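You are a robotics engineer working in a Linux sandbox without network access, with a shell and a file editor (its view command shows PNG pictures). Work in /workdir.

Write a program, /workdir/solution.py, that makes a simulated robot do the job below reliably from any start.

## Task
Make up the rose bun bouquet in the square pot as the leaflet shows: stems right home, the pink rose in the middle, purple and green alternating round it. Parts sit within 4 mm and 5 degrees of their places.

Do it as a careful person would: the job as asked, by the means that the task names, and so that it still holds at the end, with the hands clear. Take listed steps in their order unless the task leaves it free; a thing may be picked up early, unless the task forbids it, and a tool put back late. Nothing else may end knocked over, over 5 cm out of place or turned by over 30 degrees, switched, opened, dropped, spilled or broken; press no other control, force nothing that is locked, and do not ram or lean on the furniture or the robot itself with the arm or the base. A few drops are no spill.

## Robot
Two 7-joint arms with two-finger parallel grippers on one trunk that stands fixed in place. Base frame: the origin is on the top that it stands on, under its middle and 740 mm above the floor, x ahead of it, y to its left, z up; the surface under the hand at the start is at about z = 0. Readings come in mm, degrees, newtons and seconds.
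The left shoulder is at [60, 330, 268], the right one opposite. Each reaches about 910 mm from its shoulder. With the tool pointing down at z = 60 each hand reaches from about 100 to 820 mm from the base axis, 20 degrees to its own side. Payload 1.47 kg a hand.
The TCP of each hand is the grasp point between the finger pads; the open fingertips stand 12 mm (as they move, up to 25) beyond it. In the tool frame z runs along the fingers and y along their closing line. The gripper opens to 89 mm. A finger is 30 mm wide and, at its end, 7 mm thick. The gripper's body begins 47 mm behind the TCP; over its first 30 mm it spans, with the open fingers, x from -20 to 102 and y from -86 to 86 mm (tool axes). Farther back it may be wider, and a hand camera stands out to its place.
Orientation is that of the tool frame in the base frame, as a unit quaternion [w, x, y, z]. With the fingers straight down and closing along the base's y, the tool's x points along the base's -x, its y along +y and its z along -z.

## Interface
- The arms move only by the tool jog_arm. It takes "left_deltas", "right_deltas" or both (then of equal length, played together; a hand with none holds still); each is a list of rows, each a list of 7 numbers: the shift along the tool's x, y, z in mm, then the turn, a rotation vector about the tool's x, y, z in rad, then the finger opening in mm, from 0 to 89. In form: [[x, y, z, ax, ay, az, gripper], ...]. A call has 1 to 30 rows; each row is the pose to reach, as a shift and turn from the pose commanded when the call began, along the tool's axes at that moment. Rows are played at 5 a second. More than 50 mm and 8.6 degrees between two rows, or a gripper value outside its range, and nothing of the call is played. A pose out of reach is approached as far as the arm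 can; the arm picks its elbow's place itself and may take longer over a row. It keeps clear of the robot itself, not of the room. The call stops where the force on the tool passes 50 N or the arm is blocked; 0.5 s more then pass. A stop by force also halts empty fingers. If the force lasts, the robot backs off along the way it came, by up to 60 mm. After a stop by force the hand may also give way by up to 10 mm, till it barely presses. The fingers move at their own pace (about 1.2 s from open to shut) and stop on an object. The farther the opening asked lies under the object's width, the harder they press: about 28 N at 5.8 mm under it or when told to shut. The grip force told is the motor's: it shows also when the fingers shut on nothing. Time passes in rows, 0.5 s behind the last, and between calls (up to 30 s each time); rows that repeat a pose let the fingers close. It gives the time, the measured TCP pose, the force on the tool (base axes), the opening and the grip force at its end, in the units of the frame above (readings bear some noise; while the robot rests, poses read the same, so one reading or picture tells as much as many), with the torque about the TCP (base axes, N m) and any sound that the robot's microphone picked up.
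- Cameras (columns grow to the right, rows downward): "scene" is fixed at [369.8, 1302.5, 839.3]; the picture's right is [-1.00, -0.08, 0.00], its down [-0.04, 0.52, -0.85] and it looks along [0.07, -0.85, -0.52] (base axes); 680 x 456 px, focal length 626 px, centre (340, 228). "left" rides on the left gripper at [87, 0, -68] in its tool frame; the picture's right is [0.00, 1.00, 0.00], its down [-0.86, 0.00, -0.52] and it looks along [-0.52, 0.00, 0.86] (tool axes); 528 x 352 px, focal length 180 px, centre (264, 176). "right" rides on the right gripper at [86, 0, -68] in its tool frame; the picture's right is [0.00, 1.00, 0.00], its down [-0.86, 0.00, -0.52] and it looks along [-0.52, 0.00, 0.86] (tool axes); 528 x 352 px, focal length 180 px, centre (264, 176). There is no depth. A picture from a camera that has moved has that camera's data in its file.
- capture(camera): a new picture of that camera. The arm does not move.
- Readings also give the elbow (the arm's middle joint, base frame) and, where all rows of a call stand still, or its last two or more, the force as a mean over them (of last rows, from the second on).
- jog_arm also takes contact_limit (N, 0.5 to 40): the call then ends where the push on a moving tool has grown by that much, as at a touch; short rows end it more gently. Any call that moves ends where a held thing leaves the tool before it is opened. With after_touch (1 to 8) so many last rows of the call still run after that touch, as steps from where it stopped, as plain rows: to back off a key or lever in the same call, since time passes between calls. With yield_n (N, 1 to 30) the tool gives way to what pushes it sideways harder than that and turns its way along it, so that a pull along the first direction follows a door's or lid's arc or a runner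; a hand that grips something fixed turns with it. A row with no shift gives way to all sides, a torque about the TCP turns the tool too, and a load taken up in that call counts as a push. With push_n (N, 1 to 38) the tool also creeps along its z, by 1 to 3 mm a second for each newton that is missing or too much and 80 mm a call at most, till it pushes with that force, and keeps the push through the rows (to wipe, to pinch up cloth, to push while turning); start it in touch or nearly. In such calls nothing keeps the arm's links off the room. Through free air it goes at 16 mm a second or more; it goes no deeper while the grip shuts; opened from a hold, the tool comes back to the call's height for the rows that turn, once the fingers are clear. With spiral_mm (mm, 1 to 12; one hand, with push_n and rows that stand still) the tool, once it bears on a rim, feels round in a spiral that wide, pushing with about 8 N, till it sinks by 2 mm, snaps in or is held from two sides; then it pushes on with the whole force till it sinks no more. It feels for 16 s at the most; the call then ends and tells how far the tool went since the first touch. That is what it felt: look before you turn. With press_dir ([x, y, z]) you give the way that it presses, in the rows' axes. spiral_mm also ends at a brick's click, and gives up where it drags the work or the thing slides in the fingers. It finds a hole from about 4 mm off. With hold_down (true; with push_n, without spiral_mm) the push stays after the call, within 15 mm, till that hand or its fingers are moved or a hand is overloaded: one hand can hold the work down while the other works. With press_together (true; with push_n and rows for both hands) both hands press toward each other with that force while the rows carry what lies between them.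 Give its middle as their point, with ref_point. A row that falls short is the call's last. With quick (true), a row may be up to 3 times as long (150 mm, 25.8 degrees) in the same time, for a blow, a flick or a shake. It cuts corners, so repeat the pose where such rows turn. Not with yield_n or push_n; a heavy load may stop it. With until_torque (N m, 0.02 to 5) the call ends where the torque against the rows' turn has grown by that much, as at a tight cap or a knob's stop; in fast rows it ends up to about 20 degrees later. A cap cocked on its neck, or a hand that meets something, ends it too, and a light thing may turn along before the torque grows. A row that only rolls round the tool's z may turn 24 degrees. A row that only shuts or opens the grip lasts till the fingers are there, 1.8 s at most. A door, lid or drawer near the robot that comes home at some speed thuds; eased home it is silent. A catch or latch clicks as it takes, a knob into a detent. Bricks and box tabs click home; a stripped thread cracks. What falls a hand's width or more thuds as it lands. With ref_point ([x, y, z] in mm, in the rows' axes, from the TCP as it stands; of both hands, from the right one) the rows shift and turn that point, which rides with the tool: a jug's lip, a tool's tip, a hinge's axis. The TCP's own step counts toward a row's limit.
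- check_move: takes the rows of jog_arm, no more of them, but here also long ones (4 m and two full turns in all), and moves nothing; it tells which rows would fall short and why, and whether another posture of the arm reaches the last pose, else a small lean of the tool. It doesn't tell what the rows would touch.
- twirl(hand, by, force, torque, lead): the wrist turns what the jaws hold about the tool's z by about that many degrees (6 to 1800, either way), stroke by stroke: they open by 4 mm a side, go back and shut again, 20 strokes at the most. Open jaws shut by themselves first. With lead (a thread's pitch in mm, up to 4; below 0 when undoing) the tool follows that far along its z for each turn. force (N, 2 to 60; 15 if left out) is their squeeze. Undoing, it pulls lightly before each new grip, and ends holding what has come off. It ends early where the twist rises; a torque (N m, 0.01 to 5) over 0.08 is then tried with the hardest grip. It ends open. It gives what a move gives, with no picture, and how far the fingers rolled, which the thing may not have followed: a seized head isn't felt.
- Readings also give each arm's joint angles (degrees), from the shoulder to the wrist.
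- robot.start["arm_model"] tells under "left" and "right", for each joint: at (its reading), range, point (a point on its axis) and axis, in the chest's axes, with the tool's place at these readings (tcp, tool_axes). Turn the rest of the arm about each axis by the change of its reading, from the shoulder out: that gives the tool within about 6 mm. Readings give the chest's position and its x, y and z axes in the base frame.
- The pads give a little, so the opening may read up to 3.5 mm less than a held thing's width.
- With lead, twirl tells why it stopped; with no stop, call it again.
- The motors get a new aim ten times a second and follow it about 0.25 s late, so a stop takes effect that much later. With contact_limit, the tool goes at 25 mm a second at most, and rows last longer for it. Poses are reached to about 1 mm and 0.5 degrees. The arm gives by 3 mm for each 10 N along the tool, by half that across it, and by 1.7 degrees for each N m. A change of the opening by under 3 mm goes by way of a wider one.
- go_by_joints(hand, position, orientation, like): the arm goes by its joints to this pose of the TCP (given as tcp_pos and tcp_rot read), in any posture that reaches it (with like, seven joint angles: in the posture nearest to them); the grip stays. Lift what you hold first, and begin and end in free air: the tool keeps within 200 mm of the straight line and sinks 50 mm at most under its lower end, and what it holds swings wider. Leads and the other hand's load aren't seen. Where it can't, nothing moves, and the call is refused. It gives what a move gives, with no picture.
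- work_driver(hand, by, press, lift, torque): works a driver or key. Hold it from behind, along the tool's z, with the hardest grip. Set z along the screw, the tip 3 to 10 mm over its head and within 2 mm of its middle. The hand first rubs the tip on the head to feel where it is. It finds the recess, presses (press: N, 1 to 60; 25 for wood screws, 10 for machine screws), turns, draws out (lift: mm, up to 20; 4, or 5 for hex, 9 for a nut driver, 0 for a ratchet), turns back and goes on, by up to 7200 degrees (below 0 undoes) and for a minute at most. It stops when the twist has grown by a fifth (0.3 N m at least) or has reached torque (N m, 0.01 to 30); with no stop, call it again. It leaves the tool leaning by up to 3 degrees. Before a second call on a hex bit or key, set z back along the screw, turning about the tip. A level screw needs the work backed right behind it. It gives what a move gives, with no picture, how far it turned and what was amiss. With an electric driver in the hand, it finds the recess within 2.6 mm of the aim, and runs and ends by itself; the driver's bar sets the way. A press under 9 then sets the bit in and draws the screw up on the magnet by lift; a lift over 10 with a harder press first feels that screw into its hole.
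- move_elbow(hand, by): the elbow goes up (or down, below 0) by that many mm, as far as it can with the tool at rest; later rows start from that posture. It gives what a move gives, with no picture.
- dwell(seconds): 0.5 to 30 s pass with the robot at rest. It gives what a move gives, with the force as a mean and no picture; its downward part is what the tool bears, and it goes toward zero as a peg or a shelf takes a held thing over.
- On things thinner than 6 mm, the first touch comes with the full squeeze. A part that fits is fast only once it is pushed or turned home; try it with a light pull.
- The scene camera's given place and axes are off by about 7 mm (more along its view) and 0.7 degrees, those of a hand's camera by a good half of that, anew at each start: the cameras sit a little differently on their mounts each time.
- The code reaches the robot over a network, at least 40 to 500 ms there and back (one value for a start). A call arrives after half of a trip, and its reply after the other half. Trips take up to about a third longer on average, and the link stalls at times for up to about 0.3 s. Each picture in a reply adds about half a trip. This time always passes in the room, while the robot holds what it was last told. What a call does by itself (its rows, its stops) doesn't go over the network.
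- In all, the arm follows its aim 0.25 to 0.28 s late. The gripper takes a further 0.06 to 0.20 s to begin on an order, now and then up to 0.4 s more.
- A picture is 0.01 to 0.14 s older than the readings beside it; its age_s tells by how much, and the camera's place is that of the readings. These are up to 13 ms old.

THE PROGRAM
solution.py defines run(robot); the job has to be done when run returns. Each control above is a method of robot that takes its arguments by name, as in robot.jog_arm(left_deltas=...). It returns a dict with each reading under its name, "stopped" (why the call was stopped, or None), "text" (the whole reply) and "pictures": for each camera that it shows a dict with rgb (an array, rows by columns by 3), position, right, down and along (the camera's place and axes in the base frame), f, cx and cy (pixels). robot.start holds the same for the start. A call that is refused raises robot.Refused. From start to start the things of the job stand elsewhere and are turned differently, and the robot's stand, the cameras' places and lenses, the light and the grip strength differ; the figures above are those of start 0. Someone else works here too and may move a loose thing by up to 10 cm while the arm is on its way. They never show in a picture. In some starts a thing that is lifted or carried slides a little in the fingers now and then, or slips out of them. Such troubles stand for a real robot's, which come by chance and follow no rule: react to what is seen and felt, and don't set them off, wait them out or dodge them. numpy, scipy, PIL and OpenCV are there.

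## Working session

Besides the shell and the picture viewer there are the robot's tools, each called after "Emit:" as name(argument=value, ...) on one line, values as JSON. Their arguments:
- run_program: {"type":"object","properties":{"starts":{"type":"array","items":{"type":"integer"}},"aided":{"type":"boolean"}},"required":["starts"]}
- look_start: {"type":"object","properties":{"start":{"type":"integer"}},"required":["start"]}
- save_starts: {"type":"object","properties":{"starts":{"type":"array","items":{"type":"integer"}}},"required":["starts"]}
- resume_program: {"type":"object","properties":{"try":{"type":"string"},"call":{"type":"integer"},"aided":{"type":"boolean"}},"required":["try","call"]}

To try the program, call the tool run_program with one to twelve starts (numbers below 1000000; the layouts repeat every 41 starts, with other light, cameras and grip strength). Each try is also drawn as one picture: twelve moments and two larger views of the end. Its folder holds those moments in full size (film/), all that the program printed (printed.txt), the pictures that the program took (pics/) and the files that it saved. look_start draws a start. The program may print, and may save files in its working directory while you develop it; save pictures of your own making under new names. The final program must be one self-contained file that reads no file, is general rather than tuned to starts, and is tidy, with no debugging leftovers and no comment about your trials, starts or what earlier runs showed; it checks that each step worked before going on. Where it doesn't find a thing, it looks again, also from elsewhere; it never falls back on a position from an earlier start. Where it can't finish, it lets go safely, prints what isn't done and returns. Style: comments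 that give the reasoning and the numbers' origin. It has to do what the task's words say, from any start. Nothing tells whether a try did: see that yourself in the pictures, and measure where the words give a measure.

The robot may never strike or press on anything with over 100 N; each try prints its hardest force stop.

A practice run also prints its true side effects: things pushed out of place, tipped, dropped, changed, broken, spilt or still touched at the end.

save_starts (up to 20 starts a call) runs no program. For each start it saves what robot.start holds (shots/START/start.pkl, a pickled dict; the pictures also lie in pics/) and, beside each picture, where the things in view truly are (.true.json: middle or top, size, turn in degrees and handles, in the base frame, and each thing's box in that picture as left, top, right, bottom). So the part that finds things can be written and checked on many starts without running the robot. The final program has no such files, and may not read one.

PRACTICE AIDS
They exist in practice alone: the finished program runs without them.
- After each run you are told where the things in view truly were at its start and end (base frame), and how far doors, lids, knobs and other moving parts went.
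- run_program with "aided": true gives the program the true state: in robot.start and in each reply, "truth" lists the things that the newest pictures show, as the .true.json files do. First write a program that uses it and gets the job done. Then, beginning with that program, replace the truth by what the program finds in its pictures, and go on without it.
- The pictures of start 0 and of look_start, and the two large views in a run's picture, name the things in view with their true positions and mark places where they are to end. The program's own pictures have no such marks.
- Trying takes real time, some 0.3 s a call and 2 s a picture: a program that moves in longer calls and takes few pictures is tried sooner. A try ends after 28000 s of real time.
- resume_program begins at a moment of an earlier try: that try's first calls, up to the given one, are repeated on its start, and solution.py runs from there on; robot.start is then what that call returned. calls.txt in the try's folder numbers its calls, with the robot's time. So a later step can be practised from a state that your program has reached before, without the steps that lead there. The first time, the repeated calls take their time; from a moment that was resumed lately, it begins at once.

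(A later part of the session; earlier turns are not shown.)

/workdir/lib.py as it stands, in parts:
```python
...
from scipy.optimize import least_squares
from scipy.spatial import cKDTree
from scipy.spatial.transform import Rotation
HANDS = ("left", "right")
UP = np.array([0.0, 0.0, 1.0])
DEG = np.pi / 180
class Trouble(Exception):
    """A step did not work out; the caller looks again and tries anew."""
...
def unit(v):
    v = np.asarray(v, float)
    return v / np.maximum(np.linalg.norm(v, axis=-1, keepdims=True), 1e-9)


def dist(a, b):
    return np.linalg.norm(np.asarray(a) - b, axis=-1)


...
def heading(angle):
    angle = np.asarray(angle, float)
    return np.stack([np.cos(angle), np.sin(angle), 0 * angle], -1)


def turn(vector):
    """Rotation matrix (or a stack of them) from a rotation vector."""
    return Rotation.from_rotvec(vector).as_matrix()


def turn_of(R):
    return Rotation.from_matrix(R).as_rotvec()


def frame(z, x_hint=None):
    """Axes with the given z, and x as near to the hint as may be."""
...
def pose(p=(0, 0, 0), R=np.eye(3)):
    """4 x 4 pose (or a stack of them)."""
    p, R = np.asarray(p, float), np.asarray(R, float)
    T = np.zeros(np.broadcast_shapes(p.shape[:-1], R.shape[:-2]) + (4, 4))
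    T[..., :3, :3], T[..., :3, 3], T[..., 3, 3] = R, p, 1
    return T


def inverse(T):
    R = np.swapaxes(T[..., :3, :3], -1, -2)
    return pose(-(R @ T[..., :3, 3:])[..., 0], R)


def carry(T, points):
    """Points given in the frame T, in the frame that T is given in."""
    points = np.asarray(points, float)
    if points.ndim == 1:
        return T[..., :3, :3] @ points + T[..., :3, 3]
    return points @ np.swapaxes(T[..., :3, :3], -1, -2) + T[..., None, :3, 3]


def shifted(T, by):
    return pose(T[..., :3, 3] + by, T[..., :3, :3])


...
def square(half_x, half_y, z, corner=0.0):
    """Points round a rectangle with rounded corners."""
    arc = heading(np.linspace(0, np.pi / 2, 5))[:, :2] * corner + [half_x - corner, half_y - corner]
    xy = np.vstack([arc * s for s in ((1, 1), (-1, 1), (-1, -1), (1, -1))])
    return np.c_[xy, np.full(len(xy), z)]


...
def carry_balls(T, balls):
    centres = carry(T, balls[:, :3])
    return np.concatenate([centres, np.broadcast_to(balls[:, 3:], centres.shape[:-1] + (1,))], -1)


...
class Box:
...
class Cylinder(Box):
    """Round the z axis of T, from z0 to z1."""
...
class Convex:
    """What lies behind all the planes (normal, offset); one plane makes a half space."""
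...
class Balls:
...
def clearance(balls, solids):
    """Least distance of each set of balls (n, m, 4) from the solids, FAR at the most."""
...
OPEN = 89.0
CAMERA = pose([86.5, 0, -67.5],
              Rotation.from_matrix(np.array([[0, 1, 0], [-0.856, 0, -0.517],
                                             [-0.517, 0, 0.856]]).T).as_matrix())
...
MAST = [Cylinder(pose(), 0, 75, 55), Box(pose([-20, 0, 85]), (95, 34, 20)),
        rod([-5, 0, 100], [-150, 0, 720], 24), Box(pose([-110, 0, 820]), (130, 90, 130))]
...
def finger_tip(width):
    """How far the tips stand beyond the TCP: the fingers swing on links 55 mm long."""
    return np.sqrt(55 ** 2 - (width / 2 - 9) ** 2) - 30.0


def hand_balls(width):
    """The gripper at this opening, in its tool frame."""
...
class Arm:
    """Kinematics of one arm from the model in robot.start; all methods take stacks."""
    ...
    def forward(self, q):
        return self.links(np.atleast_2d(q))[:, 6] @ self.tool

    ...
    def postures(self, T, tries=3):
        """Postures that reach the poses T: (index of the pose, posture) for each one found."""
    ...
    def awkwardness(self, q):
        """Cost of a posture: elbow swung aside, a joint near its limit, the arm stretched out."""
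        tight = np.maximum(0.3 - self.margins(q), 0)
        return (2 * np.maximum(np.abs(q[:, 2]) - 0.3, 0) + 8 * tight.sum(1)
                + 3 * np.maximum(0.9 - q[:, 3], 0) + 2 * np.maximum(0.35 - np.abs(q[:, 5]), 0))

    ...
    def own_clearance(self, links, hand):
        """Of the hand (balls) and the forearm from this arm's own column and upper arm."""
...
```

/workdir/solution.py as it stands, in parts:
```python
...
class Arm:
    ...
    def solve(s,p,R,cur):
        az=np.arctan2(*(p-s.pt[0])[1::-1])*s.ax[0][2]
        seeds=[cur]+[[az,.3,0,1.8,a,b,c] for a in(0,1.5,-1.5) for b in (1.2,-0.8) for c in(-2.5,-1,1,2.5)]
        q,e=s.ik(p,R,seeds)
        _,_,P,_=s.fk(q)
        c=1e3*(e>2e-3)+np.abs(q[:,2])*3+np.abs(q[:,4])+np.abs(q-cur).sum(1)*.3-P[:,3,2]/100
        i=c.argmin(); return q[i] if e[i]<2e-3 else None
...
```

View /workdir/v/a.png

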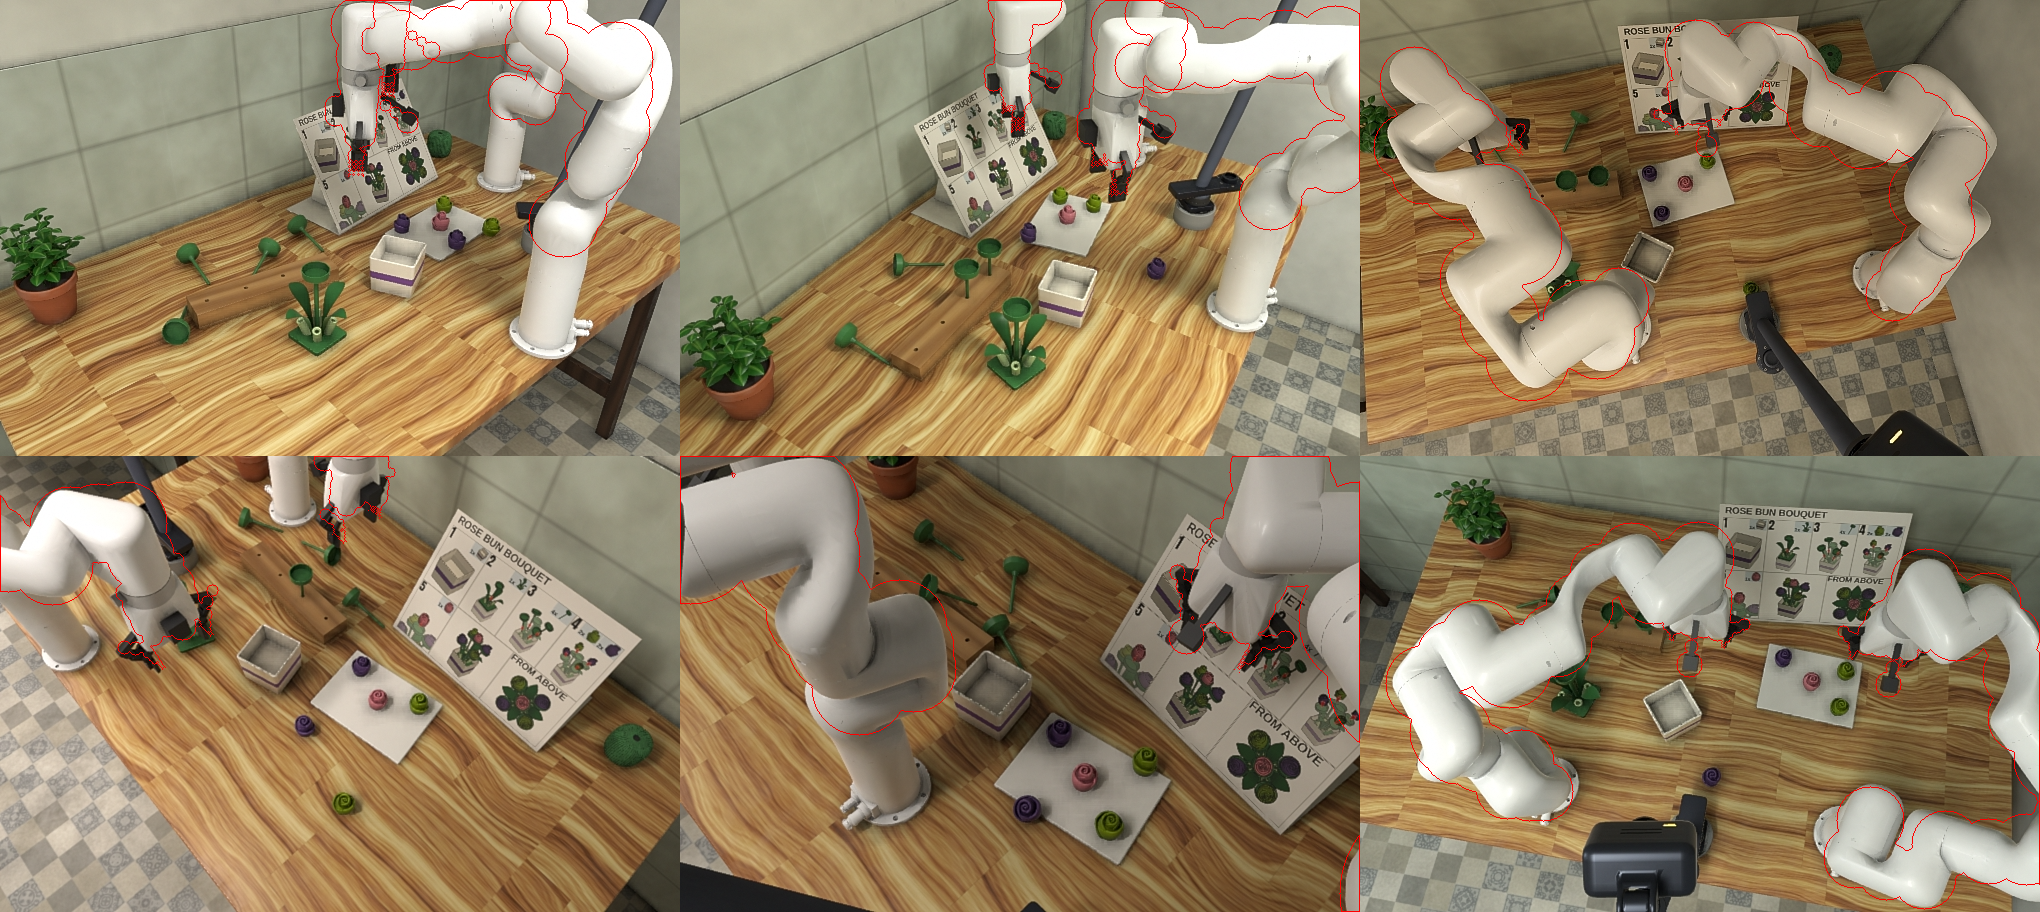

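```bash
cd /workdir/src; cat > e_view.py <<'E'
# ------------------------------------------------------------------ pictures

def ramp(x, zero, one):
    return np.clip((x - zero) / (one - zero), 0, 1)


# Colours are told by a = ln(red / green) and b = ln(blue / green), which shading leaves alone.
# With the wood balanced to WOOD, white lies at (0.04, -0.11), the stems' green at (-0.57, -0.62),
# the green roses at (-0.15, -1.5), pink at (0.56, 0.02) and purple at (0.32, 0.42).
WOOD = np.array([0.27, -0.50])
LIKENESS = {
    "wood": lambda a, b, g: ramp(a - b, 0.38, 0.52) * ramp(a, 0.04, 0.12) * ramp(b, -0.14, -0.24)
    * ramp(g, 25, 40),
    "stem": lambda a, b, g: ramp(a, -0.05, -0.25) * ramp(b - 1.1 * a, -0.85, -0.55),
    "green": lambda a, b, g: ramp(b - 1.1 * a, -0.55, -0.9) * ramp(a, 0.12, 0.0),
    "pink": lambda a, b, g: ramp(a, 0.25, 0.42) * ramp(b, -0.3, -0.15) * ramp(a - b, 0.15, 0.32),
    "purple": lambda a, b, g: ramp(b, 0.05, 0.22) * ramp(a - b, 0.32, 0.15) * ramp(a, 0.03, 0.13),
    "white": lambda a, b, g: ramp(a - b, 0.55, 0.35) * ramp(a, -0.2, -0.08) * ramp(g, 45, 75)}


class Camera:
    """What is learnt about one camera: its colour cast and how it really sits on its mount."""

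    def __init__(self, picture):
        a, b, g = chroma(picture["rgb"], (0, 0))
        wood = (a - b > 0.45) & (a > 0.05) & (g > 40) & (g < 200)
        self.cast = np.median([a[wood], b[wood]], axis=1) - WOOD if wood.sum() > 2000 else (0, 0)
        self.mount = np.eye(4)


def chroma(rgb, cast):
    r, g, b = cv2.split(cv2.GaussianBlur(rgb.astype(np.float32), (0, 0), 0.6) + 4)
    return np.log(r / g) - float(cast[0]), np.log(b / g) - float(cast[1]), g


def sample(image, uv):
    """The image's values at pixel places uv (..., 2); zero outside it."""
    flat = np.clip(uv.reshape(-1, 2), -1e4, 1e4).astype(np.float32)
    rows = np.resize(flat, (len(flat) // 1024 + 1, 1024, 2))
    values = cv2.remap(image, rows, None, cv2.INTER_LINEAR)
    return values.reshape((-1,) + image.shape[2:])[:len(flat)].reshape(uv.shape[:-1] + image.shape[2:])


def hand_outline(width):
    """Convex pieces of the gripper that its own camera sees, in the tool frame."""
    def block(x, y, z):
        return np.array(np.meshgrid(x, y, z)).reshape(3, -1).T

    tip, inner = finger_tip(width), width / 2
    side = [block((-16, 16), (inner, inner + 7), (tip - 42, tip)),
            block((-10, 10), (inner, inner + 14), (tip - 42, tip - 11)),
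            np.vstack([block((-16, 16), (inner + 2, inner + 19), (tip - 38,)),
                       block((-16, 16), (0.6 * inner - 8, inner + 55), (-55,))])]
    return side + [p * [1, -1, 1] for p in side] + [block((-24, 36), (-55, 55), (-75, -46))]


class View:
    """One picture with its camera; width is the opening of the hand that carries it."""

    def __init__(self, picture, camera, width=None):
        axes = np.column_stack([picture["right"], picture["down"], picture["along"]])
        self.told = pose(picture["position"], Rotation.from_matrix(axes).as_matrix())
        self.tool = self.told @ inverse(CAMERA)
        self.rgb, self.camera, self.width = picture["rgb"], camera, width
        # Pixel centres lie on whole numbers, half a pixel off the given centre's count.
        self.f, self.centre = picture["f"], np.array([picture["cx"], picture["cy"]]) - 0.5
        self.maps, self.masked_for = {}, None

    @property
    def T(self):
        return self.told @ self.camera.mount

    @property
    def eye(self):
        return self.T[:3, 3]

    def local(self, points):
        T = self.T
        return (points - T[:3, 3]) @ T[:3, :3]

    def project(self, points):
        p = self.local(points)
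        return p[..., :2] / np.maximum(p[..., 2:], 1e-3) * self.f + self.centre

    def on_level(self, uv, z=0.0):
        """Where the rays through the pixels uv meet the level plane at height z."""
        T = self.T
        rays = np.c_[(uv - self.centre) / self.f, np.ones(len(uv))] @ T[:3, :3].T
        return T[:3, 3] + rays * (z - T[2, 3]) / np.minimum(rays[:, 2:], -1e-3)

    def like(self, colour):
        """0 to 1 for each pixel: how much it looks like that colour."""
        if colour not in self.maps:
            like = LIKENESS[colour](*chroma(self.rgb, self.camera.cast))
            self.maps[colour] = (255 * like).astype(np.uint8)
        return self.maps[colour].astype(np.float32) / 255

    def clear(self):
        """1 where the picture shows the room, 0 on its rim and on the camera's own gripper."""
        if self.masked_for is not self.camera.mount:
            mask = np.ones(self.rgb.shape[:2], np.uint8)
            if self.width is not None:
                for piece in hand_outline(self.width):
                    fill(mask, self.project(carry(self.tool, piece)), 0)
            self.mask = cv2.erode(mask, np.ones((5, 5), np.uint8), borderValue=0)
            self.masked_for = self.camera.mount
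        return self.mask


def fill(image, uv, value):
    hull = cv2.convexHull(np.clip(uv * 8, -2e5, 2e5).astype(np.int32))
    cv2.fillConvexPoly(image, hull, value, shift=3)


def table_matches(views, cell=1.5):
    """Pixel pairs (view, uv, view, uv) that show the same spot of the table's grain.

    The pictures are laid flat on the table first, so that their patches look alike.
    """
    eyes = np.array([v.eye for v in views])
    low, high = eyes.min(0) - 400, eyes.max(0) + 400
    grid = np.dstack(np.meshgrid(np.arange(low[0], high[0], cell), np.arange(low[1], high[1], cell), 0))
    flat = []
    for v in views:
        uv = v.project(grid).astype(np.float32)
        grey = cv2.remap(np.log(v.rgb[..., 1].astype(np.float32) + 8), uv, None, cv2.INTER_CUBIC)
        grain = cv2.GaussianBlur(grey, (0, 0), 1) - cv2.GaussianBlur(grey, (0, 0), 5)
        wood = ((v.like("wood") > 0.3) & (v.clear() > 0)).astype(np.uint8)
        wood = cv2.remap(wood, uv, None, cv2.INTER_NEAREST) * (dist(grid, v.eye) < 1.7 * v.eye[2])
        flat.append((np.clip(128 + 500 * grain, 0, 255).astype(np.uint8),
                     cv2.erode(wood, np.ones((25, 25), np.uint8))))
    pairs = []
    for i, (image, wood) in enumerate(flat):
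        for j, (other, other_wood) in enumerate(flat[:i]):
            if not (wood & other_wood).any():
                continue
            a = cv2.goodFeaturesToTrack(image, 120, 0.05, 12, mask=wood & other_wood, blockSize=15)
            if a is None:
                continue
            b, found, unlike = cv2.calcOpticalFlowPyrLK(image, other, a, None, winSize=(25, 25),
                                                        maxLevel=2)
            good = (found[:, 0] == 1) & (unlike[:, 0] < 16)
            if good.sum() >= 4:
                a, b = (grid[0, 0] + np.c_[p[good, 0] * cell, np.zeros(good.sum())] for p in (a, b))
                pairs.append((views[i], views[i].project(a), views[j], views[j].project(b)))
    return pairs


def calibrate(views):
    """Find how the hand cameras sit on their mounts: the table's grain must agree in all views.

    Returns the number of spots that agree within 0.6 mm for each camera.
    """
    cameras = list(dict.fromkeys(v.camera for v in views))
    x = np.concatenate([np.r_[c.mount[:3, 3], 300 * turn_of(c.mount[:3, :3])] for c in cameras])

    def misfit(x):
        for camera, m in zip(cameras, x.reshape(-1, 6)):
            camera.mount = pose(m[:3], turn(m[3:] / 300))
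        # The last terms hold weakly to the told place, which is good to some 4 mm.
        return np.concatenate([(v.on_level(a) - w.on_level(b))[:, :2].ravel()
                               for v, a, w, b in pairs] + [x / 20])

    for scale in (2.0, 0.4):
        pairs = table_matches(views)
        x = least_squares(misfit, x, loss="cauchy", f_scale=scale, max_nfev=25).x
        misfit(x)
    return {c: sum((dist(v.on_level(a), w.on_level(b)) < 0.6).sum()
                   for v, a, w, b in pairs if c in (v.camera, w.camera)) for c in cameras}


# ------------------------------------------------------------------ fitting a shape to pictures

def outline(view, pieces, hiders=(), spacing=2.0):
    """Points on the outline of a union of convex pieces: places, pixels and outward normals.

    Points on or behind the hiders (convex pieces too) or the gripper are left out.
    """
    hulls = []
    for piece in list(pieces) + list(hiders):
        if view.local(piece)[:, 2].min() < 15:
            hulls.append(None)
            continue
        uv = view.project(piece)
        order = cv2.convexHull(uv.astype(np.float32), returnPoints=False)[:, 0]
        sides = np.roll(uv[order], -1, 0) - uv[order]
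        normals = unit(np.c_[sides[:, 1], -sides[:, 0]])
        hulls.append((piece[order], uv[order], normals, np.linalg.norm(sides, axis=1)))
    found = [(np.zeros((0, 3)), np.zeros((0, 2)), np.zeros((0, 2)))]
    for i, hull in enumerate(hulls[:len(pieces)]):
        if hull is None or hull[3].sum() > 5000:
            continue
        corners, _, normals, lengths = hull
        ends = np.cumsum(lengths)
        at = np.arange(spacing / 2, ends[-1], spacing)
        side = np.searchsorted(ends, at)
        back = ((ends[side] - at) / lengths[side])[:, None]
        places = back * corners[side] + (1 - back) * corners[(side + 1) % len(corners)]
        uv, normals = view.project(places), normals[side]
        keep = sample(view.clear(), uv) > 0
        for j, other in enumerate(hulls):
            if j != i and other is not None:
                # An edge needs some free pixels outside it to be measured.
                beyond = (uv + 1.5 * normals) @ other[2].T - (other[1] * other[2]).sum(1)
                keep &= beyond.max(1) > (1.0 if j < len(pieces) else 2.5)
        found.append((places[keep], uv[keep], normals[keep]))
    return [np.concatenate(part) for part in zip(*found)]


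def find_edges(view, colour, uv, normals, reach):
    """How far out along each normal (pixels) the colour ends, and whether it clearly does."""
    steps = np.arange(-reach - 4, reach + 4.01, 0.5)
    lines = uv[:, None] + steps[:, None] * normals[:, None]
    like = sample(view.like(colour), lines)
    drop = ndimage.correlate1d(like, [1, 1, 1, 0, 0, 0, -1, -1, -1], axis=1, mode="nearest") / 3
    best = 8 + (drop - 0.25 * np.abs(steps) / (reach + 1))[:, 8:-8].argmax(1)
    rows = np.arange(len(uv))[:, None]
    clear = (drop[rows[:, 0], best] > 0.35) & (sample(view.clear(), lines)[rows[:, 0], best + 2] > 0)
    # Likeness is not linear in a blurred edge; the steepest change of the raw colour is.
    # Brightness counts less than hue there, since the wood's grain is mostly brightness.
    rgb = sample(view.rgb.astype(np.float32), lines)
    rgb -= 0.6 * rgb.mean(2, keepdims=True)
    change = rgb[rows[:, 0], best + 4] - rgb[rows[:, 0], best - 2]
    slope = np.gradient((rgb * change[:, None]).sum(2), axis=1)
    peak = best - 2 + slope[rows, best[:, None] + np.arange(-2, 4)].argmax(1)
    window = peak[:, None] + np.arange(-2, 3)
    weight = np.maximum(slope[rows, window] - 0.4 * slope[rows, peak[:, None]], 1e-9)
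    return (weight * steps[window]).sum(1) / weight.sum(1), clear


def fit(views, pieces, colour, T, slack, reaches=(6, 4, 3, 2, 2), hiders=(), prior=None):
    """Move the shape from pose T till its outline lies on the colour's edges in all the views.

    slack: how far it may be expected to shift (mm) and turn along its own axes, from the prior.
    Returns the pose, the share of the outline that found its edge, and how many points did.
    """
    prior = T if prior is None else prior
    stiffness = np.diag(1 / np.square(slack))
    share = count = 0
    for reach in reaches:
        rows, gaps, total = [], [], 0
        placed = [carry(T, piece) for piece in pieces]
        for view in views:
            places, uv, normals = outline(view, placed, hiders)
            total += len(uv)
            if not len(uv):
                continue
            gap, clear = find_edges(view, colour, uv, normals, reach)
            p, n = view.local(places[clear]), normals[clear]
            pull = np.c_[n, -(n * p[:, :2]).sum(1) / p[:, 2]] * view.f / p[:, 2:]
            pull = pull @ view.T[:3, :3].T @ T[:3, :3]
            rows.append(np.c_[pull, np.cross(carry(inverse(T), places[clear]), pull)])
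            gaps.append(gap[clear])
        if sum(map(len, gaps)) < 8:
            return T, 0.0, 0
        J, gap = np.concatenate(rows), np.concatenate(gaps)
        off = inverse(T) @ prior
        off = np.r_[off[:3, 3], turn_of(off[:3, :3])]
        step = np.zeros(6)
        for scale in np.geomspace(reach, max(reach / 4, 0.5), 5):
            weight = 1 / (1 + ((gap - J @ step) / scale) ** 2) ** 2
            step = np.linalg.solve(J.T * weight @ J + stiffness,
                                   J.T @ (weight * gap) + stiffness @ off)
        T = T @ pose(step[:3], turn(step[3:]))
        count = int((np.abs(gap - J @ step) < 1.2).sum())
        share = count / total
    return T, share, count


E
cat > g_hand.py <<'E'
# ------------------------------------------------------------------ moving

class Hand:
    """One arm with its gripper and camera. Poses are in the frame that the cameras report."""

    def __init__(self, robot, name, room):
        self.robot, self.name, self.room = robot, name, room
        self.arm = Arm(robot.start, name)
        self.camera = Camera(robot.start["pictures"][name])
        self.other = None
        self.load = None  # balls of what it holds, in the tool frame
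        self.offsets, self.offset = [], np.zeros(3)
        self.read(robot.start)
        self.opening = min(self.width, OPEN)
        self.first_view = self.view_of(robot.start["pictures"][name])

    def read(self, reply):
        w, x, y, z = reply[self.name + "_tcp_rot"]
        self.reading = pose(reply[self.name + "_tcp_pos"], Rotation.from_quat([x, y, z, w]).as_matrix())
        self.q = np.radians(reply[self.name + "_joint angles"])
        self.width = reply[self.name + "_width"]
        self.force = np.array(reply[self.name + "_ft_force"])

    @property
    def T(self):
        return shifted(self.reading, self.offset)

    def view_of(self, picture):
        # An arm's TCP reading is off by a steady 2 mm or so against its camera's place.
        view = View(picture, self.camera, self.width)
        self.offsets.append(view.tool[:3, 3] - self.reading[:3, 3])
        self.offset = np.median(self.offsets, axis=0)
        return view

    def look(self):
        return self.view_of(self.robot.capture(camera=self.name)["pictures"][self.name])

    def balls(self, width=None, load=None):
        balls = hand_balls(self.width if width is None else width)
        return balls if load is None else np.vstack([balls, load])

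    def body(self, q):
        """This arm in a posture, as obstacles for the other."""
        hand = hand_balls(OPEN)
        balls = np.vstack([self.arm.balls(q)[0], carry_balls(self.arm.forward(q)[0], hand[hand[:, 3] > 5])])
        return self.arm.column + [Balls(balls + [0, 0, 0, 15])]

    def clearances(self, q, balls, solids):
        """For postures q: the clearance of the hand (balls), and that of the links."""
        links, hand = self.arm.balls(q), carry_balls(shifted(self.arm.forward(q), self.offset), balls)
        return (clearance(hand, solids),
                np.minimum(clearance(links, solids), self.arm.own_clearance(links, hand)))

    def jog(self, poses, opening=None, **options):
        """Play the poses as rows. Returns why the call was stopped, or None."""
        if opening is not None:
            self.opening = float(np.clip(opening, 0, OPEN))
        steps = inverse(self.T) @ np.array(poses)
        rows = np.c_[steps[:, :3, 3], turn_of(steps[:, :3, :3]), np.full(len(steps), self.opening)]
        try:
            reply = self.robot.jog_arm(**{self.name + "_deltas": rows.tolist()}, **options)
        except self.robot.Refused as refusal:
            raise Trouble(f"a move of the {self.name} hand was refused: {refusal}")
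        self.read(reply)
        return reply["stopped"]

    def line(self, goal, step=25.0, **options):
        """Go straight to the pose. Returns why the call was stopped, or None."""
        start = self.T
        shift, spin = goal[:3, 3] - start[:3, 3], turn_of(goal[:3, :3] @ start[:3, :3].T)
        n = int(np.clip(np.ceil(max(np.linalg.norm(shift) / step, np.linalg.norm(spin) / 0.1)), 1, 30))
        share = np.arange(1, n + 1)[:, None] / n
        return self.jog(pose(start[:3, 3] + share * shift, turn(share * spin) @ start[:3, :3]), **options)

    def reach(self, goal, step=25.0, **options):
        """Go straight to the pose, and make sure of being there."""
        stopped = self.line(goal, step, **options)
        miss = inverse(goal) @ self.T
        if stopped or np.linalg.norm(miss[:3, 3]) > 3 or np.linalg.norm(turn_of(miss[:3, :3])) > 2.5 * DEG:
            raise Trouble(f"the {self.name} hand fell short ({stopped or 'out of reach'})")

    def grip(self, opening):
        """Move the fingers and wait for them."""
        self.jog([self.T] * 2, opening)

    def route(self, goal, solids):
        """Postures that lead to the goal by straight moves of the joints, clear of the solids.

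        A road map of random postures is searched, and only the legs that are wanted get checked.
        """
        balls = self.balls(load=self.load)
        ends = np.array([self.q, goal])
        tips = self.arm.forward(ends)[:, :3, 3]
        hand_room, link_room = self.clearances(ends, balls, solids)

        def free(q):
            # 25 mm all round, but no more than the ends have while the tool is near them.
            hand, links = self.clearances(q, balls, solids)
            away = dist(self.arm.forward(q)[:, None, :3, 3], tips)
            away += 60 * np.abs(q[:, None] - ends).max(2)
            return ((hand > np.minimum((hand_room - 1.5 + 0.12 * away).min(1), 25))
                    & (links > np.minimum((link_room - 3 + 0.03 * away).min(1), 10)))

        weights = np.array([1.3, 1.3, 1, 1, 0.5, 0.5, 0.25])
        rng = np.random.default_rng(len(self.offsets))
        nodes, blocked, checked = ends, set(), set()
        for spread in (0, 0.25, 0.5, 0.9):
            if spread:
                q = ends[0] + rng.uniform(-0.1, 1.1, (150, 1)).clip(0, 1) * (ends[1] - ends[0])
                q += spread * rng.normal(size=q.shape) * [1, 0.8, 0.5, 0.8, 1, 1, 1]
                q[:, 1] -= 0.5 * spread  # leaning back lifts the hand
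                q = np.clip(q, self.arm.low + 0.12, self.arm.high - 0.12)
                nodes = np.vstack([nodes, q[free(q)][:70]])
            cost = dist(nodes[:, None] * weights, nodes * weights) + 0.15
            for i, j in blocked:
                cost[i, j] = 0
            for _ in range(150):
                before = dijkstra(cost, indices=1, return_predecessors=True)[1]
                if before[0] < 0:
                    break
                path = [0]
                while path[-1] != 1:
                    path.append(before[path[-1]])
                for i, j in zip(path, path[1:]):
                    if (i, j) not in checked:
                        n = 3 + int(np.linalg.norm((nodes[i] - nodes[j]) * weights) / 0.03)
                        q = np.linspace(nodes[i], nodes[j], n)[1:-1]
                        if not (free(q[len(q) // 8::6]).all() and free(q).all()):
                            blocked |= {(i, j), (j, i)}
                            cost[i, j] = cost[j, i] = 0
                            break
                        checked.add((i, j))
                else:
                    return nodes[path[1:]]
        raise Trouble(f"no free way for the {self.name} arm")

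    def legs(self, a, b):
        """Split a move of the joints till each leg keeps well within go_by_joints' bounds."""
        tips = self.arm.forward(np.linspace(a, b, 13))[:, :3, 3]
        if (dist(tips, np.linspace(tips[0], tips[-1], 13)).max() < 110
                and tips[:, 2].min() > min(tips[0, 2], tips[-1, 2]) - 30):
            return [b]
        return self.legs(a, (a + b) / 2) + self.legs((a + b) / 2, b)

    def go(self, goal):
        """Bring the arm into the posture by a free way."""
        if np.abs(goal - self.q).max() < 0.3 * DEG:
            return
        for q in self.route(goal, self.room.solids() + self.other.body(self.other.q)):
            for leg in self.legs(self.q, q):
                T = self.arm.forward(leg)[0]
                x, y, z, w = Rotation.from_matrix(T[:3, :3]).as_quat().tolist()
                try:
                    reply = self.robot.go_by_joints(hand=self.name, position=T[:3, 3].tolist(),
                                                    orientation=[w, x, y, z], like=np.degrees(leg).tolist())
                except self.robot.Refused as refusal:
                    raise Trouble(f"a move of the {self.name} arm was refused: {refusal}")
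                self.read(reply)
                if reply["stopped"]:
                    raise Trouble(f"the {self.name} arm was stopped: {reply['stopped']}")


E
sed -i 's/^from scipy.spatial import cKDTree/from scipy.sparse.csgraph import dijkstra\nfrom scipy.spatial import cKDTree/' a_head.py
cd ..; cat > build.sh <<'E'
#!/bin/bash
# build.sh [experiment file]
cd /workdir; cat src/[a-z]_*.py > lib.py
if [ -n "$1" ]; then cat lib.py "$@" > solution.py; else cp lib.py solution.py; fi
E
chmod +x build.sh
cat > devbase.py <<'E'

import pickle,time
np.set_printoptions(suppress=True,precision=2,linewidth=170)
class Logged:
    def __init__(s,r,verbose=True): s.r=r; s.start=r.start; s.Refused=r.Refused; s.log=[]; s.tag=''; s.last=r.start; s.truth=r.start.get('truth'); s.verbose=verbose
    def __getattr__(s,k):
        f=getattr(s.r,k)
        def g(**kw):
            r=f(**kw)
            if r.get('truth'): s.truth=r['truth']
            if k=='capture': s.log.append(dict(tag=s.tag,h=kw['camera'],pic=r['pictures'][kw['camera']],rd={a:b for a,b in s.last.items() if a not in('pictures','truth','arm_model')},truth=r.get('truth')))
            elif k!='check_move':
                s.last=r
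                h=kw.get('hand') or ('left' if 'left_deltas' in kw else 'right')
                extra=[l for l in r['text'].split('\n') if not l.startswith(('time','left_','right_','chest','left joints','right joints'))]
                if s.verbose and (k!='go_by_joints' or extra): print('  ',k,h,r[h+'_tcp_pos'],'F',r[h+'_ft_force'],'w',r[h+'_width'],r[h+'_finger_force'],{a:b for a,b in kw.items() if 'delt' not in a and a not in('position','orientation','like')} or '',extra or '')
            return r
        return g
    def save(s): pickle.dump(s.log,open('log.pkl','wb'))
class TruthRoom:
    def __init__(s,truth):
        s.S=[Convex([UP],[0])]+MAST
        for t in truth:
            T=pose(t['centre'],turn(UP*t['yaw']*DEG)); h=np.array(t['size'])/2
            if t['name']=='leaflet':
                n=T[:3,1]*np.sign(T[:3,1]@T[:3,3]); s.S.append(Convex([-n],[-(n@T[:3,3]+120)]))
            if 'cupped' in t['name'] and t['tilt']>10: s.S.append(Cylinder(T,-20,40,62))
            elif 'holder' in t['name']: s.S+= [Cylinder(T,-82,45,80),Cylinder(T,0,82,28)]
            else: s.S.append(Box(T,h))
    def solids(s): return s.S
def look_from(eye,target,down):
    a=unit(np.array(target,float)-eye); d=unit(np.array(down,float)-a*np.dot(a,down))
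    return pose(eye,np.column_stack([np.cross(d,a),d,a]))@inverse(CAMERA)
def goto(h,Ts,need=12):
    Ts=shifted(np.array(Ts).reshape(-1,4,4),-h.offset)
    i,q=h.arm.postures(Ts,6)
    if len(q):
        a,b=h.clearances(q,h.balls(load=h.load),h.room.solids()+h.other.body(h.other.q))
        c=h.arm.awkwardness(q)+np.abs(q-h.q).sum(1)*.2+1e3*((a<need)|(b<3))+i*.1
        for k in np.argsort(c)[:3]:
            if c[k]<1e3:
                try: h.go(q[k]); return True
                except Trouble as e: print(e)
    print('cannot go',Ts[0,:3,3]); return False
def setup(robot,room=None):
    R=Logged(robot); room=room or TruthRoom(robot.start['truth'])
    L,Rt=[Hand(R,n,room) for n in HANDS]; L.other=Rt;Rt.other=L
    return R,L,Rt
def shot(h,eye,tg,downs,tag):
    h.robot.tag=tag
    if goto(h,[look_from(np.array(eye,float),tg,d) for d in np.array(downs).reshape(-1,3)]): return h.look()
E
cat > x1.py <<'E'
def run(robot):
    R,L,G=setup(robot)
    V=[]
    for eye,tg,az in [([300,-50,420],[300,-50,0],60),([350,-200,400],[300,-100,0],120),([250,-250,380],[300,-100,0],-60),([200,-150,350],[350,-100,0],0)]:
        V.append(shot(G,eye,tg,heading(az*DEG),'cal'))
    C=np.array([399,-222,29.])
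    for az in (0,90,180,270):
        for r,z in((150,110),(80,190)):
            d=heading(az*DEG); shot(G,C+d*r+UP*z,C,[-d+UP,d-UP],'rose')
    goto(G,pose([300,-480,400],frame(-UP,heading(2.5))))
    for eye,tg,az in [([250,100,420],[250,100,0],-30),([300,0,400],[300,0,0],-90),([350,200,400],[300,100,0],160),([200,200,350],[350,100,0],-30)]:
        V.append(shot(L,eye,tg,heading(az*DEG),'cal'))
    H=np.array([278,321,0.])
    for az in (163+45,163+135,163+90,163-45,163-90,163-135):
        d=heading(az*DEG)
        for r,z,t in((140,190,60),(170,120,90),(90,240,40)):
            shot(L,H+d*r+UP*z,H+UP*t,[-d+UP,d-UP,np.cross(d,UP),-np.cross(d,UP)],'holder')
    P=np.array([264,85,0.])
    for az in (-51,39,-6,-96):
        d=heading(az*DEG)
        for r,z,t in((160,150,40),(60,230,40)):
            shot(L,P+d*r+UP*z,P+UP*t,[-d+UP,d-UP],'pot')
    S=np.array([503,478,15.])
    for az in (0,90,180,135):
        d=heading(az*DEG); shot(L,S+d*70+UP*140,S,[-d,d],'stem')
    S=np.array([452,179,80.])
    for az in (-90,-140,-40):
        d=heading(az*DEG); shot(L,S+d*150+UP*60,S,[-d+UP,np.cross(d,UP),-np.cross(d,UP)],'stem2')
    R.save()
    t=time.time();print(calibrate([v for v in V if v]),time.time()-t,L.camera.mount,G.camera.mount,L.offset,G.offset)
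E
./build.sh devbase.py x1.py
```

```text
(no output)
```

Emit:
run_program(starts=[26], aided=true)

```text
start 26: the program ran to its end; ended at 121 s after 63 calls; force stops 0; side effects: none; picture: runs/006_start26/film.png
truly, at the start (base frame, mm): square gift pot middle [264.0, 85.0, 44.0], turned -51.0 degrees; stem holder middle [278.0, 321.0, 82.0], turned 163.0 degrees; pink steamed rose middle [399.0, -222.0, 29.0], turned -93.0 degrees; cupped stem middle [503.0, 478.0, 15.0], turned 19.0 degrees; purple steamed rose middle [137.0, -27.0, 21.0], turned 33.0 degrees; cupped stem middle [572.0, 166.0, 15.0], turned -160.0 degrees; green steamed rose middle [347.0, -294.0, 29.0], turned -23.0 degrees; cupped stem middle [454.0, 261.0, 66.0], turned -91.0 degrees; purple steamed rose middle [450.0, -150.0, 29.0], turned 47.0 degrees; cupped stem middle [452.0, 179.0, 66.0], turned -91.0 degrees; green steamed rose middle [441.0, -299.0, 29.0], turned 117.0 degrees; bun board middle [399.0, -222.0, 4.0], turned -93.0 degrees; leaflet middle [652.0, -165.0, 133.0], turned -84.0 degrees
truly, at the end (base frame, mm): square gift pot middle [264.0, 85.0, 44.0], turned -51.0 degrees; stem holder middle [278.0, 321.0, 82.0], turned 163.0 degrees; pink steamed rose middle [399.0, -222.0, 29.0], turned -93.0 degrees; cupped stem middle [503.0, 478.0, 15.0], turned 19.0 degrees; purple steamed rose middle [137.0, -27.0, 21.0], turned 33.0 degrees; cupped stem middle [572.0, 166.0, 15.0], turned -160.0 degrees; green steamed rose middle [347.0, -294.0, 29.0], turned -23.0 degrees; cupped stem middle [454.0, 261.0, 66.0], turned -91.0 degrees; purple steamed rose middle [450.0, -150.0, 29.0], turned 47.0 degrees; cupped stem middle [452.0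, 179.0, 66.0], turned -91.0 degrees; green steamed rose middle [441.0, -299.0, 29.0], turned 117.0 degrees; stem rack middle [455.0, 305.0, 20.0], turned -91.0 degrees; leaflet middle [652.0, -165.0, 133.0], turned -84.0 degrees; bun board middle [399.0, -222.0, 4.0], turned -93.0 degrees
cannot go [319.21 -16.29 317.75]
cannot go [ 318.29 -142.95  312.05]
cannot go [ 443.22 -222.19  110.47]
cannot go [244.7  300.83 148.87]
cannot go [223.51 289.56 140.67]
no free way for the left arm
no free way for the left arm
cannot go [267.67 313.04 162.53]
cannot go [296.43 285.01 148.87]
cannot go [307.7  263.82 140.67]
cannot go [267.28 282.19 148.88]
cannot go [260.26 259.23 140.68]
cannot go [260.5  352.56 148.87]
cannot go [249.23 373.76 140.67]
cannot go [289.59 355.35 148.88]
cannot go [296.61 378.31 140.68]
no free way for the left arm
no free way for the left arm
no free way for the left arm
cannot go [281.98 330.47 162.53]
cannot go [312.18 336.73 148.88]
cannot go [333.38 348.   140.68]
no free way for the left arm
no free way for the left arm
no free way for the left arm
cannot go [289.21 324.52 162.53]
no free way for the left arm
no free way for the left arm
no free way for the left arm
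cannot go [297.99  41.3  124.13]
no free way for the left arm
no free way for the left arm
no free way for the left arm
cannot go [259.25  89.14 143.98]
no free way for the left arm
no free way for the left arm
no free way for the left arm
cannot go [305.87 116.35 124.13]
no free way for the left arm
no free way for the left arm
no free way for the left arm
cannot go [258.04  77.61 143.98]
no free way for the left arm
no free way for the left arm
no free way for the left arm
cannot go [317.47  77.19 124.13]
no free way for the left arm
no free way for the left arm
no free way for the left arm
cannot go [256.26  83.63 143.98]
no free way for the left arm
no free way for the left arm
no free way for the left arm
cannot go [258.83  29.7  124.13]
no free way for the left arm
no free way for the left arm
cannot go [483.34 150.91 138.33]
{<<run_path>.Camera object at 0x7f94a281b9d0>: np.int64(59), <<run_path>.Camera object at 0x7f94a1c557f0>: np.int64(190)} 0.662834644317627 [[ 1.    0.   -0.   -1.85]
 [-0.    1.    0.   -1.16]
 [ 0.   -0.    1.   -3.2 ]
 [ 0.    0.    0.    1.  ]] [[ 1.   -0.   -0.01  1.67]
 [ 0.    1.   -0.    2.95]
 [ 0.01  0.    1.   -2.32]
 [ 0.    0.    0.    1.  ]] [-0.47  2.19 -0.05] [-0.14  0.18 -0.42]
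```

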